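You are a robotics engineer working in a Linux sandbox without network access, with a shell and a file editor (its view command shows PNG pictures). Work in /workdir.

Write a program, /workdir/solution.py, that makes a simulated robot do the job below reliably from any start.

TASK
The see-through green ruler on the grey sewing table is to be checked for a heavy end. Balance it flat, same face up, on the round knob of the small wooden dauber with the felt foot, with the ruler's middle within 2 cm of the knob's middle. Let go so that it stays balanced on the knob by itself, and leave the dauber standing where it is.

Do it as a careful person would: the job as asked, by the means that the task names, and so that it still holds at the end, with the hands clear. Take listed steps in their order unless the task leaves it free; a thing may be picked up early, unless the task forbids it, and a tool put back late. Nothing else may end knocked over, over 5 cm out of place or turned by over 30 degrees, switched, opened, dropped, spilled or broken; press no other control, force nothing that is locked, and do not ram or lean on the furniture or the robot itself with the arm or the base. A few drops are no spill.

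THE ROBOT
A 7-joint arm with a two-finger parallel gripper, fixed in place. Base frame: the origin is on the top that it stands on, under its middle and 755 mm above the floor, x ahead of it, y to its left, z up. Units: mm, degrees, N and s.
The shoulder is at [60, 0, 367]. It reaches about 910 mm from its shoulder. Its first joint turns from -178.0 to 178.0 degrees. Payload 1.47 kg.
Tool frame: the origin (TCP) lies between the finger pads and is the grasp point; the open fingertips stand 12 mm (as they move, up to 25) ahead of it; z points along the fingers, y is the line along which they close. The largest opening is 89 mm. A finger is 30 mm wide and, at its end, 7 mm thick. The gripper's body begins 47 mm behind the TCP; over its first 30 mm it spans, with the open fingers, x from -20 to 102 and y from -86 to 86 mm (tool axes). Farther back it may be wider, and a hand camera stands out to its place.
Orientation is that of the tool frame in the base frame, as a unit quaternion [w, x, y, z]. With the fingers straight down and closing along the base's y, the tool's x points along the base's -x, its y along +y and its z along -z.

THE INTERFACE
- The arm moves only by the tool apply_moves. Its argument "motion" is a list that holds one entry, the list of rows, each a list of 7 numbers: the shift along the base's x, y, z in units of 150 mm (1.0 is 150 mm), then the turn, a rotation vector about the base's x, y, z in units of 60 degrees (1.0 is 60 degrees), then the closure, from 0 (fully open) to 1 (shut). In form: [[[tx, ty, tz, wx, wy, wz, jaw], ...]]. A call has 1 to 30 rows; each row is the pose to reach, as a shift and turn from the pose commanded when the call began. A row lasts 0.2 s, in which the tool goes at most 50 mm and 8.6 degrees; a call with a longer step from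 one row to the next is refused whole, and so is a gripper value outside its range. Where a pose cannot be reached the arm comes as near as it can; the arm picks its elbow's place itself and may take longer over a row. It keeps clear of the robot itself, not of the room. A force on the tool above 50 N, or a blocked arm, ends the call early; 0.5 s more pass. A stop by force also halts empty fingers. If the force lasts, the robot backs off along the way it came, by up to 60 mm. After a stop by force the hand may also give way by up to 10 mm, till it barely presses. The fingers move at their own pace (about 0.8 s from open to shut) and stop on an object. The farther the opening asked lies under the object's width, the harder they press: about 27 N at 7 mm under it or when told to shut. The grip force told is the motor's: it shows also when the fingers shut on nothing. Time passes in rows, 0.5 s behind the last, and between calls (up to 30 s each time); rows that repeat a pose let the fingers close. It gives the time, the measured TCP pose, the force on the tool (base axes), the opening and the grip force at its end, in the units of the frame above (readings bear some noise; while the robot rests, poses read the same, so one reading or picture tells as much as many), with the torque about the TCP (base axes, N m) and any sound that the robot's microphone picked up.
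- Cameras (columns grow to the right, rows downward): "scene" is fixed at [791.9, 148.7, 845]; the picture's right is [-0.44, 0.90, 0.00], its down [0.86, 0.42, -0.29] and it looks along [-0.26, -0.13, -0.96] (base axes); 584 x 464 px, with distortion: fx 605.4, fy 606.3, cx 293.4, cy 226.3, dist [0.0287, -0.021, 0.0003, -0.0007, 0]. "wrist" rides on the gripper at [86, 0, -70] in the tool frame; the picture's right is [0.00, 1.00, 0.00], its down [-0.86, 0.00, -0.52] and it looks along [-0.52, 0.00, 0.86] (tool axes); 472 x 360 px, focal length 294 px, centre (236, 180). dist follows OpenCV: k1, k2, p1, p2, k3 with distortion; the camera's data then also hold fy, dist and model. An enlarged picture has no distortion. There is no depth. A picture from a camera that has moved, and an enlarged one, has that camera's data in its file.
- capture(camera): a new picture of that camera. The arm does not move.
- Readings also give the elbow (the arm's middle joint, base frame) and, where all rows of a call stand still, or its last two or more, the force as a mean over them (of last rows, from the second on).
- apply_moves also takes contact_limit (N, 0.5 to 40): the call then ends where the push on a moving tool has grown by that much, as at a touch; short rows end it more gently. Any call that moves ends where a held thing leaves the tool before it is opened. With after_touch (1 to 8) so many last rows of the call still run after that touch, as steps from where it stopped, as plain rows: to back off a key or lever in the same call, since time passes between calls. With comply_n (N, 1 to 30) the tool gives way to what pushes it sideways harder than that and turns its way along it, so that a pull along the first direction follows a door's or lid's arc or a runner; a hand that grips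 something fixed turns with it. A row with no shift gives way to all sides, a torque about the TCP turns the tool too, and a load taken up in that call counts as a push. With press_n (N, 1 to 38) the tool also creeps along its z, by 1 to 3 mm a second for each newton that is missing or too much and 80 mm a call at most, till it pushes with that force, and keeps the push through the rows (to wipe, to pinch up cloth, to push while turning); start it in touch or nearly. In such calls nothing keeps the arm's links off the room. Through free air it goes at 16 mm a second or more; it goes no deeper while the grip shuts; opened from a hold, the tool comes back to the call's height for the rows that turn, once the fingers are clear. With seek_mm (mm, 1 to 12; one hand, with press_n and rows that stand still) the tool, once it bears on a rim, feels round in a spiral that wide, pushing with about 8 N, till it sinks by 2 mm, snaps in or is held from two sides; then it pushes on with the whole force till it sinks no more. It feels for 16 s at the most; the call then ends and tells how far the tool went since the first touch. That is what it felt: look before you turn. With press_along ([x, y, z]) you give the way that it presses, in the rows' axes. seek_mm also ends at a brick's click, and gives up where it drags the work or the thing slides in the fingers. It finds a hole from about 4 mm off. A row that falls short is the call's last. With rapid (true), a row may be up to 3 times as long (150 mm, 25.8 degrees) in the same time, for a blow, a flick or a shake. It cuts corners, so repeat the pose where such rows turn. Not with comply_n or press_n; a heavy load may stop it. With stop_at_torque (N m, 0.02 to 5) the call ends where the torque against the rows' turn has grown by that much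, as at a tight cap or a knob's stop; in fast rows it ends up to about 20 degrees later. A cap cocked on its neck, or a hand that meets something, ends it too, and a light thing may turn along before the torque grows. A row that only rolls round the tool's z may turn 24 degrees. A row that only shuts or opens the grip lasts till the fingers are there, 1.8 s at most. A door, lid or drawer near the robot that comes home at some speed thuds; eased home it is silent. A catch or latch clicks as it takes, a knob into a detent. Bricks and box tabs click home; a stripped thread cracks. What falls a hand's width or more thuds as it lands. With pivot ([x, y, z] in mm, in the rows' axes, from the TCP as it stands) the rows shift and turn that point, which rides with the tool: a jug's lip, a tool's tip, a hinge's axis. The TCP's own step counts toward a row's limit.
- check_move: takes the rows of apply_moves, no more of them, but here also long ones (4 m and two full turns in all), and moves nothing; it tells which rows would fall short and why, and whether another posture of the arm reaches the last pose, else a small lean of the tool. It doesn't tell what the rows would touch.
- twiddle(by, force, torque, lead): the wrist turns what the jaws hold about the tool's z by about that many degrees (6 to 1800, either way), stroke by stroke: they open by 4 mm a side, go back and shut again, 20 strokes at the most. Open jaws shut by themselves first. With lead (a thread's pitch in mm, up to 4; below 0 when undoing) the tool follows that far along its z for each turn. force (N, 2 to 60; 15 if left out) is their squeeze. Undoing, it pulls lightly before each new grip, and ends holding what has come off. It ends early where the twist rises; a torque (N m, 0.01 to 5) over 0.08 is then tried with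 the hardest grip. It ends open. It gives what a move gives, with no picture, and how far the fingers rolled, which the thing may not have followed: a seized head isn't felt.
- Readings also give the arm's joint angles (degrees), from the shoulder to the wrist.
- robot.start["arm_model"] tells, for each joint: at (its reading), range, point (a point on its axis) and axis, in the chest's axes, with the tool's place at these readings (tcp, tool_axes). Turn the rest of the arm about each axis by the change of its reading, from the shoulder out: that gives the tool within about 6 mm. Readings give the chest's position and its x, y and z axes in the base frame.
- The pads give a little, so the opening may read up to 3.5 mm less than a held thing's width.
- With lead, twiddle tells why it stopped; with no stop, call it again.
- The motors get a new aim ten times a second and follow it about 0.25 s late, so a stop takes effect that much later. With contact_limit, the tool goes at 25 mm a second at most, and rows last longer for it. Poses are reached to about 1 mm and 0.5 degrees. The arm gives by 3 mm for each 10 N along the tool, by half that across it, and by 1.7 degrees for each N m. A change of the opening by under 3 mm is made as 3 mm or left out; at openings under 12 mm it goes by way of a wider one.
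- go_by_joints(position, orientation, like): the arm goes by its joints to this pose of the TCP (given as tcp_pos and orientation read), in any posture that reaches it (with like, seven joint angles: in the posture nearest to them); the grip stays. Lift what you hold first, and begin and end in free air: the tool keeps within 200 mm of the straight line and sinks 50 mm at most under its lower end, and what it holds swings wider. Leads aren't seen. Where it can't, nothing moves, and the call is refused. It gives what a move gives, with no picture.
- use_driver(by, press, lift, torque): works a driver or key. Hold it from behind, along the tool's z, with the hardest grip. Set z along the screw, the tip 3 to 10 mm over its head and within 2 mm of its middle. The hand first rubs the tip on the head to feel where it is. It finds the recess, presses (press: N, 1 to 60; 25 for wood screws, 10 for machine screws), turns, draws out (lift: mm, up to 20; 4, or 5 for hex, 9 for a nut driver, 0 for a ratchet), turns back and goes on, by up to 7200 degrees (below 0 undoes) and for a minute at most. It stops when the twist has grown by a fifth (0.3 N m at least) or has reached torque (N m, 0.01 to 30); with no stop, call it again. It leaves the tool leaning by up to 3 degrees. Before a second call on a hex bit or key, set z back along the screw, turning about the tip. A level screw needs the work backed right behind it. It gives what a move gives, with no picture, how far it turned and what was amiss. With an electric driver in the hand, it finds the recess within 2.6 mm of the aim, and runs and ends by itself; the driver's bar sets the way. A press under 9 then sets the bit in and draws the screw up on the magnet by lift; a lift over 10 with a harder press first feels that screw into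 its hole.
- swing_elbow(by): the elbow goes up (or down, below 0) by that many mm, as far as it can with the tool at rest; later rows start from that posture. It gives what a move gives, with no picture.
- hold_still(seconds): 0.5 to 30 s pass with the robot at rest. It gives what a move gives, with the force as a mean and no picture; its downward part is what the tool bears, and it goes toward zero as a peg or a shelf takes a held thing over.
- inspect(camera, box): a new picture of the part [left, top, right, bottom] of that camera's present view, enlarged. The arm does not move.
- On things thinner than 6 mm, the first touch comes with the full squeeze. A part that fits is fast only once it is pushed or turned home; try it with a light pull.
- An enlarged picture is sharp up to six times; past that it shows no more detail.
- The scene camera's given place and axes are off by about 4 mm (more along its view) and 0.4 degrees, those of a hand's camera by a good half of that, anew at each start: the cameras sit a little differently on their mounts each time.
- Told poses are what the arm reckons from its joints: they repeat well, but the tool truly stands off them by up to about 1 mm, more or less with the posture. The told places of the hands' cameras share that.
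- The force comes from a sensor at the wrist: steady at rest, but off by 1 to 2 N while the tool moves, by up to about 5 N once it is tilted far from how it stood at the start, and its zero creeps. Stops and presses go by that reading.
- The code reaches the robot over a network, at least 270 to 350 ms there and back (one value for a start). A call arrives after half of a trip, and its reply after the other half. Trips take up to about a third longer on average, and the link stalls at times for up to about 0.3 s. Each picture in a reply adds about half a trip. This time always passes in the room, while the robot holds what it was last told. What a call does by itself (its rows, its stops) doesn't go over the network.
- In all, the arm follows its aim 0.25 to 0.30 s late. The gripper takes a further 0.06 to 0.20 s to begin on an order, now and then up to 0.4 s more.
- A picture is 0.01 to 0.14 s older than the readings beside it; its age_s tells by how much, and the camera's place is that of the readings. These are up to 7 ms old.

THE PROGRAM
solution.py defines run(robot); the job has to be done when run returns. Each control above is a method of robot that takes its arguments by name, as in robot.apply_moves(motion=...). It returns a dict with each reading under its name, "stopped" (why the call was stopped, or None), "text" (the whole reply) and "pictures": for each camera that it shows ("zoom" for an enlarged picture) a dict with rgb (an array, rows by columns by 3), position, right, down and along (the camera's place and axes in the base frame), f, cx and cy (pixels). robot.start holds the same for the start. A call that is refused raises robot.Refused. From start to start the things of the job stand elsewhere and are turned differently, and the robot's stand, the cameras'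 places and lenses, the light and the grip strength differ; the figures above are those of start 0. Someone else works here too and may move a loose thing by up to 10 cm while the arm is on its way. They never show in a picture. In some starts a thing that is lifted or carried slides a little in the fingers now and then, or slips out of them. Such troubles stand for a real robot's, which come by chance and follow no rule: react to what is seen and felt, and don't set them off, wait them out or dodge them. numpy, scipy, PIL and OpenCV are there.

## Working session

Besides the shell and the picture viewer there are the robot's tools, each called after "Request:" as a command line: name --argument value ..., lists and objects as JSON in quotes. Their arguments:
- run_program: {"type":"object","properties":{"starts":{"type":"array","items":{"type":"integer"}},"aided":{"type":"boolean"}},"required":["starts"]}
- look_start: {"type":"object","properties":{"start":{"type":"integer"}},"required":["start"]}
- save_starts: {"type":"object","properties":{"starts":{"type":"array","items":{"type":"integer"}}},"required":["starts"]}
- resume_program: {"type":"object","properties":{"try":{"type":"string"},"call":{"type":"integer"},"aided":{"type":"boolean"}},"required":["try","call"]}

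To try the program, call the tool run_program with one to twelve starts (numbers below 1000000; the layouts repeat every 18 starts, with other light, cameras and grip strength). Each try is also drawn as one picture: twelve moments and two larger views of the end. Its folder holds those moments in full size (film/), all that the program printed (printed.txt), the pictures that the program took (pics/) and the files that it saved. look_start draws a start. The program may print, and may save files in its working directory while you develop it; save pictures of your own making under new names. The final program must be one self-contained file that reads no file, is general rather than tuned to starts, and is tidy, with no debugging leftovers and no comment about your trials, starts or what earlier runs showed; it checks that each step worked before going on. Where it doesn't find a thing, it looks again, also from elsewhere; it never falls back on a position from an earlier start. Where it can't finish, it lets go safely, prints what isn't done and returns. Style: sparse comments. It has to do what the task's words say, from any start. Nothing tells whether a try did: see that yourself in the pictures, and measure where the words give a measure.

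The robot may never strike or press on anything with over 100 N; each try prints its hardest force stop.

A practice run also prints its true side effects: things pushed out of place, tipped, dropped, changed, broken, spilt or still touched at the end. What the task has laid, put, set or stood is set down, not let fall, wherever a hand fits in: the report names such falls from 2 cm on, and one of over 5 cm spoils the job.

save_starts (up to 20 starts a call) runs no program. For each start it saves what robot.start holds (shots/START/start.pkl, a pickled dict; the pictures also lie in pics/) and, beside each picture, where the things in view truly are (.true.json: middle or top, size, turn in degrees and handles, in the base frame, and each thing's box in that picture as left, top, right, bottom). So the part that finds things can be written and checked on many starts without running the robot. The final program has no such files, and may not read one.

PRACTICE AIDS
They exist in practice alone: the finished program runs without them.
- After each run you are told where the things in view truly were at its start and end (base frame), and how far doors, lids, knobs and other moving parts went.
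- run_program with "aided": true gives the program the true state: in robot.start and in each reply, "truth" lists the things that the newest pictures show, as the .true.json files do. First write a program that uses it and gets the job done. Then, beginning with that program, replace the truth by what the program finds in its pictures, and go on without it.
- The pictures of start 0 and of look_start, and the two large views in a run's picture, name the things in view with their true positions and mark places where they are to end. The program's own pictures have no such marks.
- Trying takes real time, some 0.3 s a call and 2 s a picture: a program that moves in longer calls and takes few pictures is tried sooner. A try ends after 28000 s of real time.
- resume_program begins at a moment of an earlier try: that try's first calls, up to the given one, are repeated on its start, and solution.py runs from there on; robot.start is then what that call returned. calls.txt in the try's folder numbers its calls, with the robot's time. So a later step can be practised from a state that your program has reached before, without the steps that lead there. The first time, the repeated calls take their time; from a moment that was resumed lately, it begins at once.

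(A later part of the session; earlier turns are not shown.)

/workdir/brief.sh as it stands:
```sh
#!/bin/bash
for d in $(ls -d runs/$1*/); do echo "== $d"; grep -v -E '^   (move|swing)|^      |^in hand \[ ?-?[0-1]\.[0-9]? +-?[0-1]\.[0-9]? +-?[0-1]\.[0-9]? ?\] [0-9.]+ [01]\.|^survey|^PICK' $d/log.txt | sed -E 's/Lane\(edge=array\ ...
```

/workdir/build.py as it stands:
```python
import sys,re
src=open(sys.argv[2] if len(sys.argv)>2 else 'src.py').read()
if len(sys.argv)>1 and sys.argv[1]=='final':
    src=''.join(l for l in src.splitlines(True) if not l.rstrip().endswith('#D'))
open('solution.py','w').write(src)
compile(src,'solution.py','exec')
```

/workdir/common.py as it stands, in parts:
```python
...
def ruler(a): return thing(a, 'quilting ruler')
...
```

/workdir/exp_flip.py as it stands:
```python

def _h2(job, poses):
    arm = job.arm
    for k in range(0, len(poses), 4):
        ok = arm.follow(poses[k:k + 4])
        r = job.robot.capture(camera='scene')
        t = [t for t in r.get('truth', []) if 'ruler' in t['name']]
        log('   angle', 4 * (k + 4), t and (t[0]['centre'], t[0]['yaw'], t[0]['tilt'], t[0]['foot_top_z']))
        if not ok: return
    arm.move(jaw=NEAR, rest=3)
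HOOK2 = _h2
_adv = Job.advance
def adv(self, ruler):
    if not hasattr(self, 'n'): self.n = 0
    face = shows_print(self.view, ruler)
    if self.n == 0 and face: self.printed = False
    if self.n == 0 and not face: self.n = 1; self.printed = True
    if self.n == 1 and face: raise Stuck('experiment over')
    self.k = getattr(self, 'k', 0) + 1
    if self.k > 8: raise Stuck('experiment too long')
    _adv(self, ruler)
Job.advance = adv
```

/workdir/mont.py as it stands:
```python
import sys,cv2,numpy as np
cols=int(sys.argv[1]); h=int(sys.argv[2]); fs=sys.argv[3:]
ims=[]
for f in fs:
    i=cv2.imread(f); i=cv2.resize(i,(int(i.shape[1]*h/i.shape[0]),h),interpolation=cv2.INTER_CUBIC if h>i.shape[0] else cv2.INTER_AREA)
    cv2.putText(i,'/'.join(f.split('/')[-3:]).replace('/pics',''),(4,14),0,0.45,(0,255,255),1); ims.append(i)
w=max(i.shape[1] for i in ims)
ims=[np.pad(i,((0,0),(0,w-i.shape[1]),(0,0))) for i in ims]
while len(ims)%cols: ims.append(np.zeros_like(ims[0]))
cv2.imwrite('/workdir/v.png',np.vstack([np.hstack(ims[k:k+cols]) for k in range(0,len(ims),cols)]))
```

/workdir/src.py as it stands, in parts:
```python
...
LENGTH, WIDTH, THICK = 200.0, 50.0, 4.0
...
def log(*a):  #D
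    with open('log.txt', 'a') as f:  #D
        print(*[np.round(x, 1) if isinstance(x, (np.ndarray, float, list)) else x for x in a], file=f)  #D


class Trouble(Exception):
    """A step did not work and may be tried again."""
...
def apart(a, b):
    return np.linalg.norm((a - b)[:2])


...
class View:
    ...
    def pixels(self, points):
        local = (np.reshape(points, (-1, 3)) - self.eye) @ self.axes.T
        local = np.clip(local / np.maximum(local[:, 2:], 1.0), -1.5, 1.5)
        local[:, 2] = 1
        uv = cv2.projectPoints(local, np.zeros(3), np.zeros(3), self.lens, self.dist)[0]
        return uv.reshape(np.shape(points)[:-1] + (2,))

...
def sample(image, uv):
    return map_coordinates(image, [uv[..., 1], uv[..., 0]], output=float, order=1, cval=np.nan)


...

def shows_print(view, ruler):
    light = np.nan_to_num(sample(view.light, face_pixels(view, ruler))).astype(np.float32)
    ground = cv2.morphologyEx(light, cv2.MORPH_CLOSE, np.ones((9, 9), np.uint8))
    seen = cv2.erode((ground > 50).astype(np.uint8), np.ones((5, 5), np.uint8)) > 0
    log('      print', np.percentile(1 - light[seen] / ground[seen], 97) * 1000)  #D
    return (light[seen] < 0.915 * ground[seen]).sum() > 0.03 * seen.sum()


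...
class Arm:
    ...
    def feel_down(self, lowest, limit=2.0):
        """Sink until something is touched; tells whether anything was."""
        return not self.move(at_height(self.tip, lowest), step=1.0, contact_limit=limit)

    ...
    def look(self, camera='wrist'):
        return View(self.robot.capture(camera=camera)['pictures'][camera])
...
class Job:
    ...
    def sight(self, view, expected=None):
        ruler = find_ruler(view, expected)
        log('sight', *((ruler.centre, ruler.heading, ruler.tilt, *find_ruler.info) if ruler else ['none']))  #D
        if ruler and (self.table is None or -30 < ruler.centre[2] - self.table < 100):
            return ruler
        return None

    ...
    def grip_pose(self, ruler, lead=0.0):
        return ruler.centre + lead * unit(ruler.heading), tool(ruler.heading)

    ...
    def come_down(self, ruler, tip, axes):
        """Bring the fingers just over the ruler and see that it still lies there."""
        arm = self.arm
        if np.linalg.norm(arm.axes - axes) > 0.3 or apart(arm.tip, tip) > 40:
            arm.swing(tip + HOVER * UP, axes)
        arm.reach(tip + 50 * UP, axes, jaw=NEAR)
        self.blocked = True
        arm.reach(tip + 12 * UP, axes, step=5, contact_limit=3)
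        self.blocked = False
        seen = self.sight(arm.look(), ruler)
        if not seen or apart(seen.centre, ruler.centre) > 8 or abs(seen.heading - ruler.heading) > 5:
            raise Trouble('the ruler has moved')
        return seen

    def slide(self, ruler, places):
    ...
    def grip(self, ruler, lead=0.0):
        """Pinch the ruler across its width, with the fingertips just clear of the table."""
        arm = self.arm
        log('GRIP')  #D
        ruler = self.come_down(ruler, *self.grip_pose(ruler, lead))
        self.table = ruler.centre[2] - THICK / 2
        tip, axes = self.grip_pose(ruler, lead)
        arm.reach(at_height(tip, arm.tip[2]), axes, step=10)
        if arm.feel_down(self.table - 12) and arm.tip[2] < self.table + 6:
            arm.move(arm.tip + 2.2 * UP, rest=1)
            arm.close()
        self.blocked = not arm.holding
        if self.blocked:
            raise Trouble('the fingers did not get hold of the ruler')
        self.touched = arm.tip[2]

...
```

```bash
cd /workdir && ls runs/016_start0/pics | head -20; ls runs/016_start5/pics | head -20; ./brief.sh 016 | sed -n '1,12p'; cut -c1-200 runs/016_start5/log.txt | sed -n 5,24p
```

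```text
000_scene.json
000_scene.png
000_wrist.json
000_wrist.png
007_wrist.json
007_wrist.png
009_wrist.json
009_wrist.png
014_wrist.json
014_wrist.png
018_wrist.json
018_wrist.png
021_wrist.json
021_wrist.png
026_wrist.json
026_wrist.png
030_wrist.json
030_wrist.png
033_wrist.json
033_wrist.png
000_scene.json
000_scene.png
000_wrist.json
000_wrist.png
005_wrist.json
005_wrist.png
007_wrist.json
007_wrist.png
011_wrist.json
011_wrist.png
015_wrist.json
015_wrist.png
017_wrist.json
017_wrist.png
021_wrist.json
021_wrist.png
025_wrist.json
025_wrist.png
027_wrist.json
027_wrist.png
== runs/016_start0/
sight [679.2 -96.3 -34.2] 82.0 0.5 [20 20] [10 10] 1.0
SLIDE to ([653.0, -13.0, -34.0], 90)
sight none
TROUBLE the ruler has moved
sight [678.3 -92.3 -35. ] 82.2 0.7 [20 20] [10 10] 1.0
sight [678.8 -96.2 -34.4] 82.0 0.6 [20 20] [10 10] 1.0
SLIDE to ([653.0, -13.0, -34.0], 90)
sight none
TROUBLE the ruler has moved
sight [678.3 -92.4 -34.9] 82.1 0.6 [20 20] [10 10] 1.0
sight [679.1 -96.2 -34.2] 82.0 0.6 [20 20] [10 10] 1.0
   swing 11.9 [694.2 -40.3  81.5] err [ 0.1 -0.6  0.2] F [ 0.7 -0.1 -0.6] w 89.0 el [278. 164. 487.] q [ 46.  60. -52. 102.  69.  27. -15.]  
sight [689.9 -86.7 -33. ] 82.3 2.0 [14 20] [10 10] 1.0
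      print 170.6109
      print 170.6109
      print 170.6109
SLIDE to ([701.0, 44.0, -33.0], 90)
   move 15.5 [691.7 -36.6  17.3] err [0.7 0.6 0.5] F [ 0.7 -0.7  0.1] w 64.6 el [296. 159. 454.] q [ 41.  66. -44.  98.  75.  21. -20.]  
   move 18.0 [691.7 -36.6 -20.7] err [-1.  -0.1 -1. ] F [ 0.6 -0.2 -0.5] w 64.6 el [308. 150. 432.] q [ 38.  69. -40.  95.  78.  18. -22.]  
sight [688.9 -96.  -37.1] 82.1 20.4 [ 8 18] [6 0] 1.0
TROUBLE the ruler has moved
   move 21.0 [690.6 -36.7  80. ] err [-0.5  0.1 -0. ] F [ 0.8 -0.3 -0.5] w 64.6 el [276. 164. 490.] q [ 46.  59. -51. 103.  70.  26. -17.]  
   move 22.5 [690.2 -36.5  80. ] err [ 0.3 -0.1  0. ] F [ 0.8 -0.1 -0.5] w 89.0 el [276. 164. 490.] q [ 46.  59. -51. 103.  69.  26. -17.]  
sight [689.9 -86.8 -33.1] 82.2 2.2 [16 20] [10 10] 1.0
   swing 25.0 [691.8 -36.6  82. ] err [-0.4 -0.6  0.2] F [ 0.9 -0.2 -0.6] w 89.0 el [275. 165. 490.] q [ 46.  59. -52. 103.  69.  26. -16.]  
sight [689.8 -86.8 -33.3] 82.2 2.1 [16 20] [10 10] 1.0
      print 174.44014
      print 174.44014
SLIDE to ([701.0, 44.0, -33.0], 90)
   move 28.6 [691.6 -36.6  16.9] err [ 0.7  0.8 -0.3] F [ 0.9  0.4 -0.2] w 64.6 el [296. 160. 453.] q [ 42.  66. -45.  98.  77.  21. -21.]  
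   move 31.0 [691.6 -36.6 -21.1] err [-0.1 -0.8 -0.3] F [ 0.5  0.  -0.2] w 64.6 el [307. 153. 430.] q [ 38.  70. -41.  95.  79.  18. -22.]  
```

```bash
cd /workdir && python3 mont.py 2 480 runs/016_start0/pics/014_wrist.png runs/016_start5/pics/011_wrist.png runs/016_start0/pics/018_wrist.png runs/016_start5/pics/007_wrist.png
```

```text
(no output)
```

View /workdir/v.png

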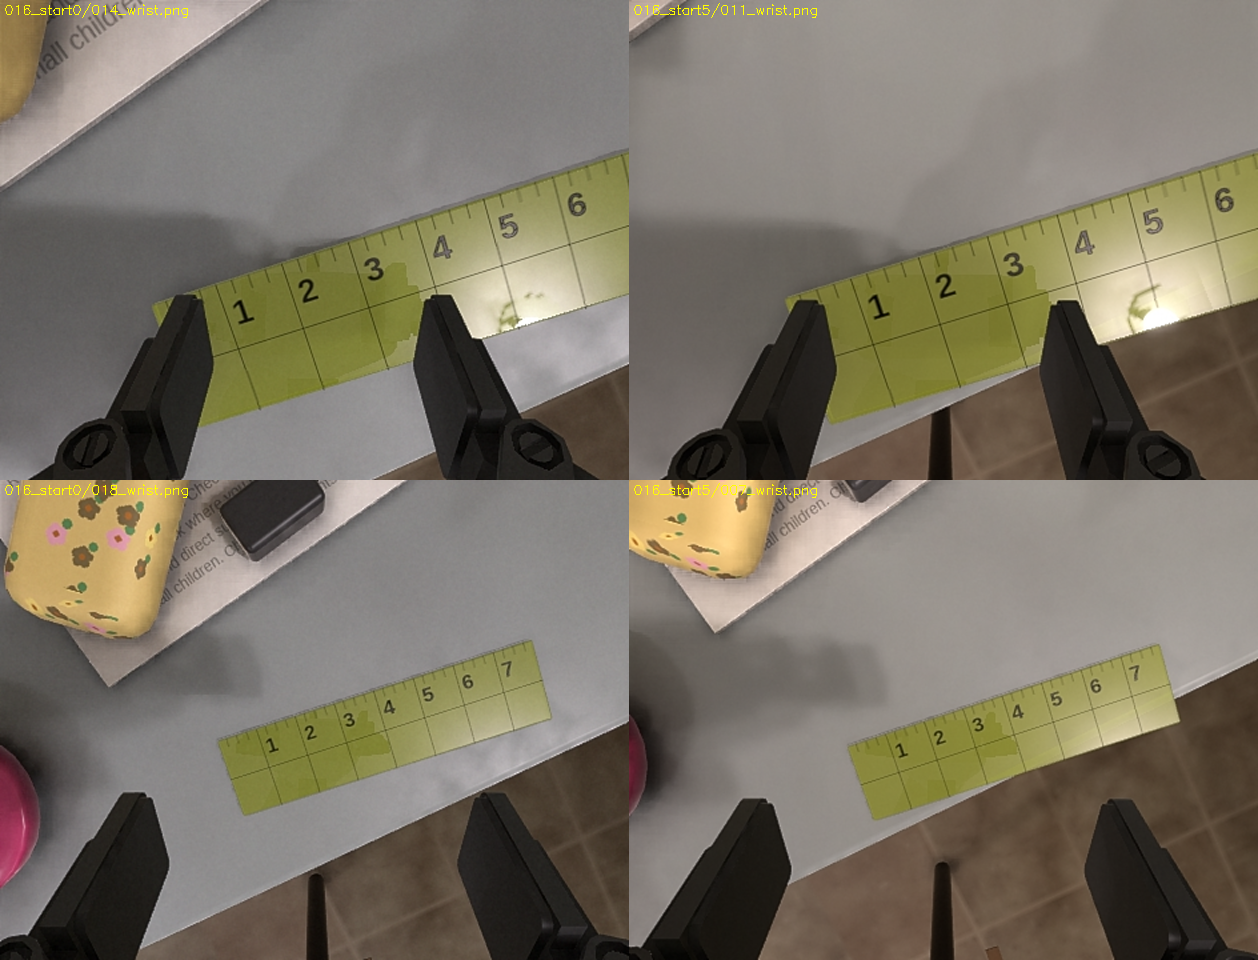

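```bash
cd /workdir && grep -n "def slide" -A42 src_v1.py | sed -n 1,110p
```

```text
523:    def slide_pose(self, ruler):
524-        """Both fingertips on the ruler's face; on the robot's right, near its left end."""
525-        along = ruler.axes[:, 0] * np.sign(ruler.axes[:, 0] @ unit(ruler.heading))
526-        lead, skew = (50, -18) if ruler.centre[1] < -60 else (0, 0)
527-        if ruler.tilt > 4:
528-            lead = -50 * np.sign(along[2])
529-        tip = ruler.centre + lead * along + 5 * unit(ruler.heading + 90) + THICK / 2 * UP
530-        for lean, least in ((LEAN, 0), (LEAN + 12, -14)):
531-            axes = tool(ruler.heading - 90 + skew, lean)
532-            if self.arm.spare(tip, axes) > least:
533-                return tip, axes
534-        raise Stuck('the ruler lies out of reach')
535-
536-    def come_down(self, ruler, tip, axes):
537-        """Bring the fingers just over the ruler and see that it still lies there."""
538-        arm = self.arm
539-        if np.linalg.norm(arm.axes - axes) > 0.3:
540-            arm.swing(tip + HOVER * UP, axes)
541-        arm.reach(tip + 50 * UP, axes, jaw=NEAR)
542-        arm.reach(tip + 12 * UP, axes, step=20, rest=1)
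543-
544:    def slide(self, ruler):
545-        """Draw the ruler, under light pressure, to where it can be gripped."""
546-        arm, lane = self.arm, self.lane
547-        station = lane.station(ruler.centre)
548-        if station > -130:
549-            goal = Ruler(self.beside_dauber() + 4 * unit(self.heading + 90), turn('z', self.heading))
550-        else:
551-            station = min(station, -200)
552-            while station < -200 and arm.spare(lane.point(station), tool(lane.heading)) < 12:
553-                station += 15
554-            goal = Ruler(lane.point(station), turn('z', lane.heading))
555-        swing = goal.heading - ruler.heading
556-        for share in np.linspace(0, 1, 20):
557-            passing = Ruler(ruler.centre + share * (goal.centre - ruler.centre),
558-                            turn('z', share * swing) @ ruler.axes)
559-            if passing.gap_to(self.dauber) < min(FOOT, ruler.gap_to(self.dauber)) - 8:
560-                raise Stuck('the ruler lies behind the dauber')
561-        tip, axes = self.slide_pose(ruler)
562-        log('SLIDE to', goal.centre, goal.heading)  #D
563-        self.come_down(ruler, tip, axes)
564-        view = arm.look()
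565-        if (sample(view.tint, face_pixels(view, ruler)) < 15)[sample(view.light, face_pixels(view, ruler)) > 60].mean() > 0.15:
566-            raise Trouble('the ruler has moved')
567-        if not arm.feel_down(tip[2] - 12, 2):
568-            raise Trouble('the ruler was not felt')
569-        end = goal.centre + turn('z', swing) @ (tip - ruler.centre)
570-        arm.move(at_height(end, arm.tip[2]), turn('z', swing) @ axes, step=10, rest=1,
571-                 press_n=6, press_along=[0, 0, -1])
572-        self.latest, self.missed = goal._replace(centre=at_height(goal.centre, self.table + THICK / 2)), False
573-        arm.reach(arm.tip + 70 * UP, jaw=OPEN)
574-
575-    def pick(self, ruler):
576-        arm = self.arm
577-        log('PICK')  #D
578-        self.come_down(ruler, *self.grip_pose(ruler))
579-        seen = find_ruler(arm.look(), ruler)
580-        log('low', *((seen.centre, seen.heading, seen.tilt, *find_ruler.info) if seen else ['none']))  #D
581-        if not seen or apart(seen.centre, ruler.centre) > 8 or abs(seen.heading - ruler.heading) > 5:
582-            self.latest = seen or ruler
583-            raise Trouble('the ruler has moved')
584-        self.table = seen.centre[2] - THICK / 2
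585-        arm.reach(seen.centre + 4 * UP, tool(seen.heading), step=10)
586-        if not arm.feel_down(self.table - 12, 2):
```

```bash
cd /workdir && python3 - <<'E'
s=open('src.py').read()
s=s.replace('''def shows_print(view, ruler):''','''def lies_at(view, ruler):
    """Whether the green in the picture agrees with this pose, even if no end is in view."""
    x, y = np.mgrid[-130:131:2, -50:51:2]
    uv = view.pixels(ruler.centre + np.dstack([x, y, 0 * x]) @ ruler.axes.T)
    margin = np.maximum(abs(x) - LENGTH / 2, abs(y) - WIDTH / 2)
    face = (margin < -6) & (sample(view.light, uv) > 50)
    missing = face & (sample(view.tint, uv) < 15)
    extra = (margin > 6) & (sample(view.green.astype(np.uint8), uv) > 0.5)
    log('      lies_at', missing.sum(), extra.sum(), face.sum())  #D
    return missing.sum() + extra.sum() < 0.12 * face.sum()


def shows_print(view, ruler):''')
s=s.replace('''    def come_down(self, ruler, tip, axes):
        """Bring the fingers just over the ruler and see that it still lies there."""''','''    def come_down(self, tip, axes):
        """Bring the fingers just over the ruler, and take a last look at it."""''')
s=s.replace('''        seen = self.sight(arm.look(), ruler)
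        if not seen or apart(seen.centre, ruler.centre) > 8 or abs(seen.heading - ruler.heading) > 5:
            raise Trouble('the ruler has moved')
        return seen
''','''        return arm.look()
''')
s=s.replace('''        self.come_down(ruler, tip, axes)
        if not arm.feel_down(tip[2] - 12):''','''        if not lies_at(self.come_down(tip, axes), ruler):
            raise Trouble('the ruler has moved')
        if not arm.feel_down(tip[2] - 12):''')
s=s.replace('''        ruler = self.come_down(ruler, *self.grip_pose(ruler, lead))
        self.table = ruler.centre[2] - THICK / 2
        tip, axes = self.grip_pose(ruler, lead)
''','''        seen = self.sight(self.come_down(*self.grip_pose(ruler, lead)), ruler)
        if not seen or apart(seen.centre, ruler.centre) > 8 or abs(seen.heading - ruler.heading) > 5:
            raise Trouble('the ruler has moved')
        self.table = seen.centre[2] - THICK / 2
        tip, axes = self.grip_pose(seen, lead)
''')
open('src.py','w').write(s)
E
python3 build.py dev && cat exp_flip.py >> solution.py
```

```text
(no output)
```

Request:
run_program --starts '[0,5]' --aided true

```text
start 0: the program ran to its end; ended at 162 s after 102 calls; force stops 0; side effects: none; picture: runs/017_start0/film.png
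truly, at the start (base frame, mm): quilting ruler middle [680.0, -95.0, -33.0], turned -98.0 degrees; felt dauber middle [730.0, 250.0, -4.0], turned -90.0 degrees; power adapter middle [820.0, -90.0, -20.0], turned -80.0 degrees
truly, at the end (base frame, mm): quilting ruler middle [648.0, -69.0, -33.0], turned -91.0 degrees; felt dauber middle [730.0, 250.0, -4.0], turned -90.0 degrees; power adapter middle [820.0, -90.0, -20.0], turned -80.0 degrees; rolled floral fabric middle [900.0, -50.0, -10.0], turned -42.0 degrees; magnetic pin dish middle [750.0, 160.0, -22.0], turned -90.0 degrees; pattern booklet middle [900.0, -80.0, -33.0], turned -82.0 degrees; adapter lead middle [962.0, -242.0, -32.0]
Not done: the ruler is not balanced on the dauber as asked; experiment over.

start 5: the program ran to its end; ended at 241 s after 135 calls; force stops 0; side effects: green ruler tipped; picture: runs/017_start5/film.png
truly, at the start (base frame, mm): quilting ruler middle [692.0, -90.0, -33.0], turned -98.0 degrees; felt dauber middle [780.0, 250.0, -4.0], turned -90.0 degrees
truly, at the end (base frame, mm): quilting ruler middle [703.0, 47.0, -33.0], turned 90.0 degrees; felt dauber middle [780.0, 250.0, -4.0], turned -90.0 degrees; magnetic pin dish middle [800.0, 160.0, -22.0], turned -90.0 degrees; power adapter middle [870.0, -90.0, -20.0], turned -80.0 degrees; rolled floral fabric middle [950.0, -50.0, -10.0], turned -42.0 degrees; thread spool middle [970.0, 200.0, 58.0], turned 25.0 degrees; pattern booklet middle [950.0, -80.0, -33.0], turned -82.0 degrees; clip tin middle [960.0, 250.0, 0.0], turned -78.0 degrees
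truly, parts that move: quilting frame back left clamp tab turns from 0 (shut) to 70 (open) degrees: -0 at the start, -0 to -0 on the way, -0 at the end; quilting frame back left machine clamp slides from 0 (shut) to 50 (open) mm: 0 at the start, 0 to 0 on the way, 0 at the end
Not done: the ruler is not balanced on the dauber as asked; experiment too long.
```

```bash
cd /workdir && grep -v -E '^      print' runs/017_start0/log.txt | cut -c1-190 | sed -n '5,200p'
```

```text
survey [729.  250.  -41.9] 0.9 Lane(edge=array([614.96826172, 249.98103333, -41.90172877]), heading=np.float64(90.0), room=82) ruler [677.8 -95.4 -39.9]
   swing 15.8 [677.8 -95.4  75.1] err [-0.1 -0.3 -0.5] F [-0.2 -0.6 -0.4] w 88.7 el [342.  57. 443.] q [  21.   70.  -62.   78.   82.   85. -134.]  
sight [679.3 -96.4 -34.2] 82.0 0.5 [20 20] [10 10] 1.0
SLIDE to ([651.0, -12.0, -34.0], 90)
   swing 20.2 [681.3 -46.2  82.4] err [-0.1  0.4  0.5] F [-0.1 -0.1  0.2] w 88.7 el [272. 168. 492.] q [ 47.  59. -53. 105.  72.  26. -20.]  
   move 21.5 [681.3 -46.2  17.4] err [ 0.5 -0.4 -0.4] F [ 0.2 -0.7 -0.2] w 64.8 el [295. 159. 458.] q [ 42.  65. -45. 100.  79.  21. -24.]  
   move 24.1 [681.3 -46.2 -20.6] err [-0.7 -0.4 -1. ] F [ 0.  -0.3 -0.3] w 64.8 el [305. 156. 432.] q [ 39.  70. -42.  97.  83.  19. -26.]  
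      lies_at 12 0 1458
   move 28.8 [680.5 -46.5 -44.6] err [ 0.7  0.  10.8] F [-0.2  0.   0.4] w 64.8 el [309. 153. 423.] q [ 38.  71. -41.  95.  84.  18. -27.] stopped in row 17: the force on the tool changed b 
   move 31.5 [646.   38.  -33.8] err [ 1.5 -0.6 -0.5] F [ 0.  -1.8  7.2] w 65.5 el [282. 181. 449.] q [ 45.  66. -35. 102.  90.  11. -36.]  
   move 33.4 [647.5  37.3  78.8] err [-2.1  0.7 -4.1] F [-0.1 -0.3 -0.1] w 64.8 el [236. 185. 519.] q [ 55.  52. -47. 113.  73.  19. -23.]  
   move 34.8 [645.4  38.   74.7] err [ 0.2  0.2 -0.2] F [-0.3 -0.3 -0.3] w 88.7 el [237. 185. 519.] q [ 55.  52. -47. 113.  73.  19. -23.]  
sight [649.9  -8.7 -35. ] 90.0 0.4 [20 20] [10 10] 1.0
   swing 39.1 [649.9  -8.7  80. ] err [-0.  -1.2  0.2] F [-0.2 -0.5 -0.5] w 88.7 el [315. 116. 468.] q [  34.   65.  -62.   90.   80.   83. -138.]  
sight [650.8 -12.1 -34.3] 89.7 0.4 [20 20] [10 10] 1.0
GRIP
   swing 41.5 [ 650.4 -100.1   80.7] err [-0.3 -0.2  0.5] F [-0.4 -1.3 -0.3] w 88.7 el [338.  64. 451.] q [  22.   69.  -64.   82.   80.   88. -143.]  
   move 42.8 [ 650.4 -100.1   15.7] err [ 1.   0.9 -0.4] F [-0.2 -0.6 -0.1] w 64.8 el [348.  58. 417.] q [  20.   75.  -59.   80.   84.   84. -145.]  
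   move 45.2 [ 650.4 -100.1  -22.3] err [-0.6 -0.6  0.1] F [-0.1 -0.6 -0.4] w 64.8 el [352.  49. 398.] q [  18.   78.  -56.   77.   85.   81. -145.]  
sight [650.8 -11.8 -34.4] 89.8 0.1 [13 13] [ 0 10] 1.0
   move 47.0 [650.5 -99.8 -22.2] err [-0.2 -0.3 -0.1] F [-0.5 -0.4 -0.3] w 64.8 el [351.  52. 399.] q [  19.   78.  -56.   78.   85.   80. -145.]  
   move 51.5 [ 650.3 -100.1  -48.4] err [ 0.4  0.1 11.2] F [-0.7 -0.2  0. ] w 64.8 el [353.  49. 390.] q [  18.   80.  -55.   77.   86.   79. -145.] stopped in row 18: the force on the tool 
   move 52.8 [ 650.7 -100.   -35. ] err [-0.   0.  -0.4] F [-0.3 -0.2 -0.4] w 64.8 el [353.  49. 392.] q [  18.   79.  -55.   77.   85.   79. -145.]  
   move 54.9 [ 650.7 -100.   -35.4] err [ 0.1 -0.2  1. ] F [-0.2 -1.   2. ] w 50.0 el [353.  49. 392.] q [  18.   79.  -55.   77.   85.   79. -145.]  
TURN OVER
   move 56.5 [ 650.8 -110.9   21.5] err [-0.3  0.3 -0.4] F [-0.6 -0.7 -0.3] w 50.0 el [332. 108. 422.] q [  31.   75.  -63.   87.   78.   72. -141.]  
   angle 16 ([650.0, -24.0, -4.0], -89.0, 17, [-35.0, 26.0])
   move 58.8 [ 650.8 -121.6   70.3] err [-0.8 -0.8  0.2] F [-0.2 -0.4 -0.7] w 50.0 el [307. 157. 419.] q [  42.   76.  -72.   92.   71.   67. -133.]  
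   angle 32 ([650.0, -46.0, 22.0], -90.0, 33, [-34.0, 78.0])
   move 61.0 [ 650.8 -132.2  110.4] err [ 0.9  1.2 -0.4] F [ 0.1 -0.2 -0.7] w 50.0 el [285. 193. 398.] q [  51.   82.  -78.   94.   64.   64. -125.]  
   angle 48 ([651.0, -71.0, 43.0], -90.0, 49, [-34.0, 119.0])
   move 63.1 [ 650.8 -142.9  139.6] err [ 0.2 -0.3  0.4] F [ 0.2 -0.3 -0.6] w 50.0 el [267. 213. 358.] q [  56.   90.  -83.   94.   57.   62. -117.]  
   angle 64 ([650.0, -105.0, 58.0], -89.0, 65, [-33.0, 150.0])
   move 65.3 [ 650.8 -153.6  155.8] err [-0.   0.4 -0.2] F [-0.2  0.  -0.6] w 50.0 el [253. 219. 308.] q [  59.  101.  -87.   92.   50.   61. -109.]  
   angle 80 ([650.0, -139.0, 67.0], -88.0, 81, [-33.0, 166.0])
   move 67.5 [ 650.8 -140.6  157.6] err [-0.3 -0.1 -0.7] F [ 0.  -0.4 -0.5] w 50.0 el [243. 220. 285.] q [ 61. 105. -84.  88.  33.  60. -93.]  
   angle 96 ([650.0, -151.0, 67.0], 89.0, 97, [-32.0, 167.0])
   move 69.9 [650.8 -89.8 140. ] err [-0.1 -0.7  1.8] F [0.3 0.1 2.5] w 50.0 el [244. 225. 303.] q [ 61. 100. -76.  80.  14.  66. -78.]  
   angle 112 ([650.0, -123.0, 58.0], 89.0, 113, [-35.0, 151.0])
   move 72.1 [650.8 -44.5 113.8] err [ 0.8  0.8 -1. ] F [-0.3 -0.4  0.8] w 50.0 el [245. 233. 367.] q [ 61.  86. -70.  85.  24.  61. -85.]  
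   angle 128 ([651.0, -99.0, 44.0], 90.0, 129, [-35.0, 122.0])
   move 74.3 [650.8  -8.1  76.1] err [-0.2 -0.5  0.5] F [0.2 0.  1. ] w 50.0 el [256. 217. 424.] q [ 57.  74. -62.  89.  33.  55. -94.]  
   angle 144 ([650.0, -81.0, 26.0], 90.0, 144, [-35.0, 86.0])
   move 76.6 [650.8  16.4  29.9] err [ 0.3 -0.1 -0.6] F [-0.2 -0.6  0.2] w 50.0 el [280. 178. 459.] q [  47.   65.  -50.   92.   47.   49. -108.]  
   angle 160 ([650.0, -70.0, 2.0], 90.0, 159, [-35.0, 40.0])
   move 78.8 [650.8  27.3 -21.2] err [-0.  -0.5 -0. ] F [-0.2 -0.7 -0.1] w 50.0 el [310. 133. 457.] q [  35.   64.  -40.   90.   59.   48. -122.]  
   angle 176 ([649.0, -68.0, -22.0], 89.0, 174, [-35.0, -10.0])
   move 81.4 [650.8  26.8 -21.3] err [-0.4  0.3 -0. ] F [-0.4 -0.4 -0.5] w 64.8 el [310. 133. 457.] q [  35.   64.  -40.   90.   59.   48. -122.]  
   move 83.1 [650.4  27.1  78.6] err [-0.9  0.5 -0. ] F [-0.3 -0.9 -0.2] w 64.8 el [281. 135. 514.] q [  40.   53.  -47.   95.   52.   55. -118.]  
   move 84.6 [649.5  27.6  78.6] err [ 0.2 -0.3 -0.2] F [-0.1 -0.5 -0.2] w 88.7 el [281. 134. 514.] q [  40.   53.  -47.   95.   52.   55. -118.]  
sight [647.7 -70.  -34. ] 89.7 0.2 [20 20] [10 10] 1.0
   swing 87.5 [647.7 -70.   81. ] err [ 0.1  0.1 -0.6] F [-0.4 -0.4 -0.7] w 88.7 el [331.  84. 458.] q [  27.   67.  -63.   86.   80.   86. -142.]  
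sight [647.5 -67.9 -34.5] 89.8 0.5 [20 20] [10 10] 1.0
SLIDE to ([651.0, -12.0, -34.0], 90)
   swing 91.9 [642.7 -17.9  82.1] err [-0.1  0.4  0.2] F [ 0.  -0.3 -0.3] w 88.7 el [244. 182. 513.] q [ 54.  54. -53. 114.  81.  24. -34.]  
   move 93.4 [642.7 -17.9  17.1] err [-0.2 -0.3 -0.4] F [ 0.2 -0.6 -0.3] w 64.8 el [273. 176. 478.] q [ 47.  61. -45. 109.  92.  20. -42.]  
   move 95.9 [642.7 -17.9 -20.9] err [0.4 0.1 0.1] F [-0.1 -0.7 -0.3] w 64.8 el [284. 177. 450.] q [ 45.  66. -42. 105.  98.  19. -46.]  
      lies_at 2 0 1481
   move 100.5 [643.  -17.8 -44.9] err [ 0.6 -0.3 11.1] F [-0.5  0.   0.1] w 64.8 el [288. 176. 441.] q [ 44.  68. -41. 103. 100.  18. -47.] stopped in row 16: the force on the tool changed b
   move 102.7 [646.   38.  -33.8] err [ 0.9 -1.9 -0.5] F [ 0.1 -2.2  5.6] w 65.2 el [273. 195. 439.] q [ 49.  68. -40. 102.  93.  15. -36.]  
   move 104.7 [646.9  36.1  78.6] err [-1.7  1.6 -4. ] F [-0.2 -0.3 -0.5] w 64.8 el [231. 198. 508.] q [ 58.  55. -51. 113.  76.  22. -24.]  
   move 106.2 [645.2  37.6  74.6] err [ 0.1  0.  -0.2] F [-0.3 -0.2 -0.5] w 88.7 el [232. 198. 508.] q [ 58.  55. -51. 113.  76.  22. -24.]  
sight [648.3  -9.2 -34.8] 90.2 0.6 [20 20] [10 10] 1.0
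   swing 110.5 [648.3  -9.2  80.2] err [ 0.1 -0.6 -0.2] F [-0.3 -0.4 -0.1] w 88.7 el [314. 116. 468.] q [  34.   65.  -62.   90.   80.   83. -139.]  
sight [649.2 -12.9 -34.3] 90.0 0.5 [20 20] [10 10] 1.0
GRIP
   swing 113.1 [ 649.2 -100.9   80.7] err [-0.4  0.2 -0.8] F [-0.2 -1.  -0.7] w 88.7 el [338.  64. 452.] q [  22.   69.  -63.   83.   79.   88. -144.]  
   move 114.4 [ 649.2 -100.9   15.7] err [ 0.7 -1.1  1.1] F [-0.4 -0.9 -0.5] w 64.8 el [348.  56. 418.] q [  20.   75.  -59.   80.   83.   84. -145.]  
   move 117.0 [ 649.2 -100.9  -22.3] err [-0.7  1.  -0.9] F [-0.3 -0.8 -0.2] w 64.8 el [352.  51. 398.] q [  18.   78.  -56.   78.   85.   81. -146.]  
sight [650.1 -12.7 -34.7] 90.0 0.3 [13 13] [ 0 10] 1.0
   move 118.8 [ 650.1 -100.7  -23.2] err [ 0.1 -0.1  0.3] F [ 0.2  0.  -0.3] w 64.8 el [352.  51. 398.] q [  18.   78.  -56.   78.   85.   81. -145.]  
   move 123.1 [ 650.2 -100.8  -48.7] err [ 0.7  0.  11.6] F [-0.4 -0.5  0.1] w 64.8 el [353.  46. 389.] q [  17.   80.  -55.   76.   85.   80. -145.] stopped in row 17: the force on the tool
   move 124.4 [ 650.9 -100.8  -34.9] err [-0.1 -0.3 -0.4] F [ 0.  -0.5 -0.4] w 64.8 el [353.  47. 391.] q [  17.   80.  -55.   76.   85.   80. -145.]  
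   move 126.5 [ 650.8 -101.1  -35.3] err [ 0.4 -0.   0.8] F [ 0.6 -0.7  1.6] w 50.0 el [353.  47. 391.] q [  18.   79.  -55.   76.   85.   80. -145.]  
TURN OVER
   move 128.2 [ 651.2 -111.8   21.4] err [-0.4  0.3 -0.5] F [-0.1 -0.4 -0.4] w 50.0 el [332. 108. 421.] q [  31.   75.  -63.   86.   78.   72. -140.]  
   angle 16 ([650.0, -25.0, -4.0], 90.0, 163, [-35.0, 27.0])
   move 130.4 [ 651.2 -122.4   70.2] err [-0.2 -0.2  0.9] F [-0.2 -0.2 -0.8] w 50.0 el [308. 156. 420.] q [  42.   76.  -72.   91.   71.   67. -133.]  
   angle 32 ([650.0, -47.0, 22.0], 91.0, 147, [-34.0, 78.0])
   move 132.6 [ 651.2 -133.1  110.2] err [-0.1  0.5 -0.1] F [ 0.  -0.4 -0.8] w 50.0 el [286. 192. 397.] q [  50.   82.  -78.   93.   64.   64. -125.]  
   angle 48 ([650.0, -73.0, 42.0], 91.0, 131, [-34.0, 119.0])
   move 134.8 [ 651.2 -143.8  139.5] err [-0.4 -0.1 -1. ] F [ 0.2  0.  -0.5] w 50.0 el [268. 213. 357.] q [  56.   91.  -83.   94.   56.   62. -117.]  
   angle 64 ([650.0, -105.0, 57.0], 92.0, 115, [-35.0, 149.0])
   move 137.2 [ 651.2 -154.4  155.7] err [0.8 0.3 0.2] F [ 0.  -0.2 -0.1] w 50.0 el [254. 218. 309.] q [  59.  101.  -87.   92.   50.   61. -109.]  
   angle 80 ([651.0, -139.0, 67.0], 94.0, 99, [-32.0, 166.0])
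   move 139.4 [ 651.2 -141.4  157.5] err [-0.5 -0.7 -0. ] F [-0.1 -0.3 -0.4] w 50.0 el [243. 220. 285.] q [ 61. 105. -84.  89.  34.  60. -94.]  
   angle 96 ([650.0, -152.0, 68.0], -93.0, 83, [-32.0, 167.0])
   move 141.6 [651.2 -90.7 139.8] err [0.3 1.1 1.7] F [-0.4  0.7  3.9] w 50.0 el [245. 224. 302.] q [ 60. 100. -76.  80.  14.  66. -78.]  
   angle 112 ([651.0, -123.0, 58.0], -91.0, 67, [-35.0, 151.0])
   move 143.8 [651.2 -45.3 113.7] err [ 0.2 -0.3 -1.4] F [-0.2 -0.3  0.6] w 50.0 el [247. 232. 366.] q [ 61.  87. -70.  84.  24.  62. -86.]  
   angle 128 ([650.0, -101.0, 44.0], -91.0, 51, [-35.0, 122.0])
   move 146.0 [651.2  -9.   76. ] err [-0.3 -0.6  0.5] F [0.  0.1 1. ] w 50.0 el [255. 218. 423.] q [ 57.  74. -62.  89.  34.  55. -94.]  
   angle 144 ([650.0, -82.0, 26.0], -91.0, 36, [-35.0, 87.0])
   move 148.4 [651.2  15.6  29.8] err [-0.   0.8 -0.6] F [ 0.1 -0.1 -0.1] w 50.0 el [282. 177. 457.] q [  47.   66.  -51.   91.   47.   50. -108.]  
   angle 160 ([649.0, -71.0, 3.0], -91.0, 21, [-35.0, 41.0])
   move 150.6 [651.2  26.4 -21.4] err [-0.  -0.8  0. ] F [-0.1 -0.2  0.2] w 50.0 el [311. 133. 457.] q [  35.   64.  -40.   90.   59.   48. -122.]  
   angle 176 ([649.0, -70.0, -22.0], -91.0, 6, [-35.0, -10.0])
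   move 153.2 [651.2  25.6 -21.3] err [-0.2  0.  -0.2] F [-0.2 -0.6 -0.5] w 64.8 el [311. 133. 457.] q [  35.   64.  -40.   90.   59.   48. -122.]  
   move 154.8 [651.   25.7  78.3] err [-0.7  0.2 -0.2] F [ 0.  -0.5 -0.2] w 64.8 el [282. 135. 513.] q [  40.   53.  -47.   95.   52.   56. -118.]  
   move 156.4 [650.3  25.9  78.2] err [ 0.4 -0.4  0.1] F [ 0.1 -0.3 -0.2] w 88.7 el [282. 134. 513.] q [  40.   54.  -47.   95.   52.   56. -118.]  
sight [647.4 -72.2 -34.2] 89.1 0.2 [20 20] [10 10] 1.0
   swing 159.1 [647.4 -72.2  80.8] err [ 0.1 -0.6 -0. ] F [-0.2 -0.6 -0.2] w 88.7 el [331.  84. 457.] q [  27.   68.  -64.   86.   80.   86. -142.]  
sight [647.2 -70.1 -34.4] 89.2 0.4 [20 20] [10 10] 1.0
   move 161.3 [647.5 -72.8 140.3] err [-0.8  0.9  0.2] F [-0.1 -0.7 -0.2] w 88.7 el [319.  85. 486.] q [  28.   62.  -67.   87.   76.   90. -139.]  
```

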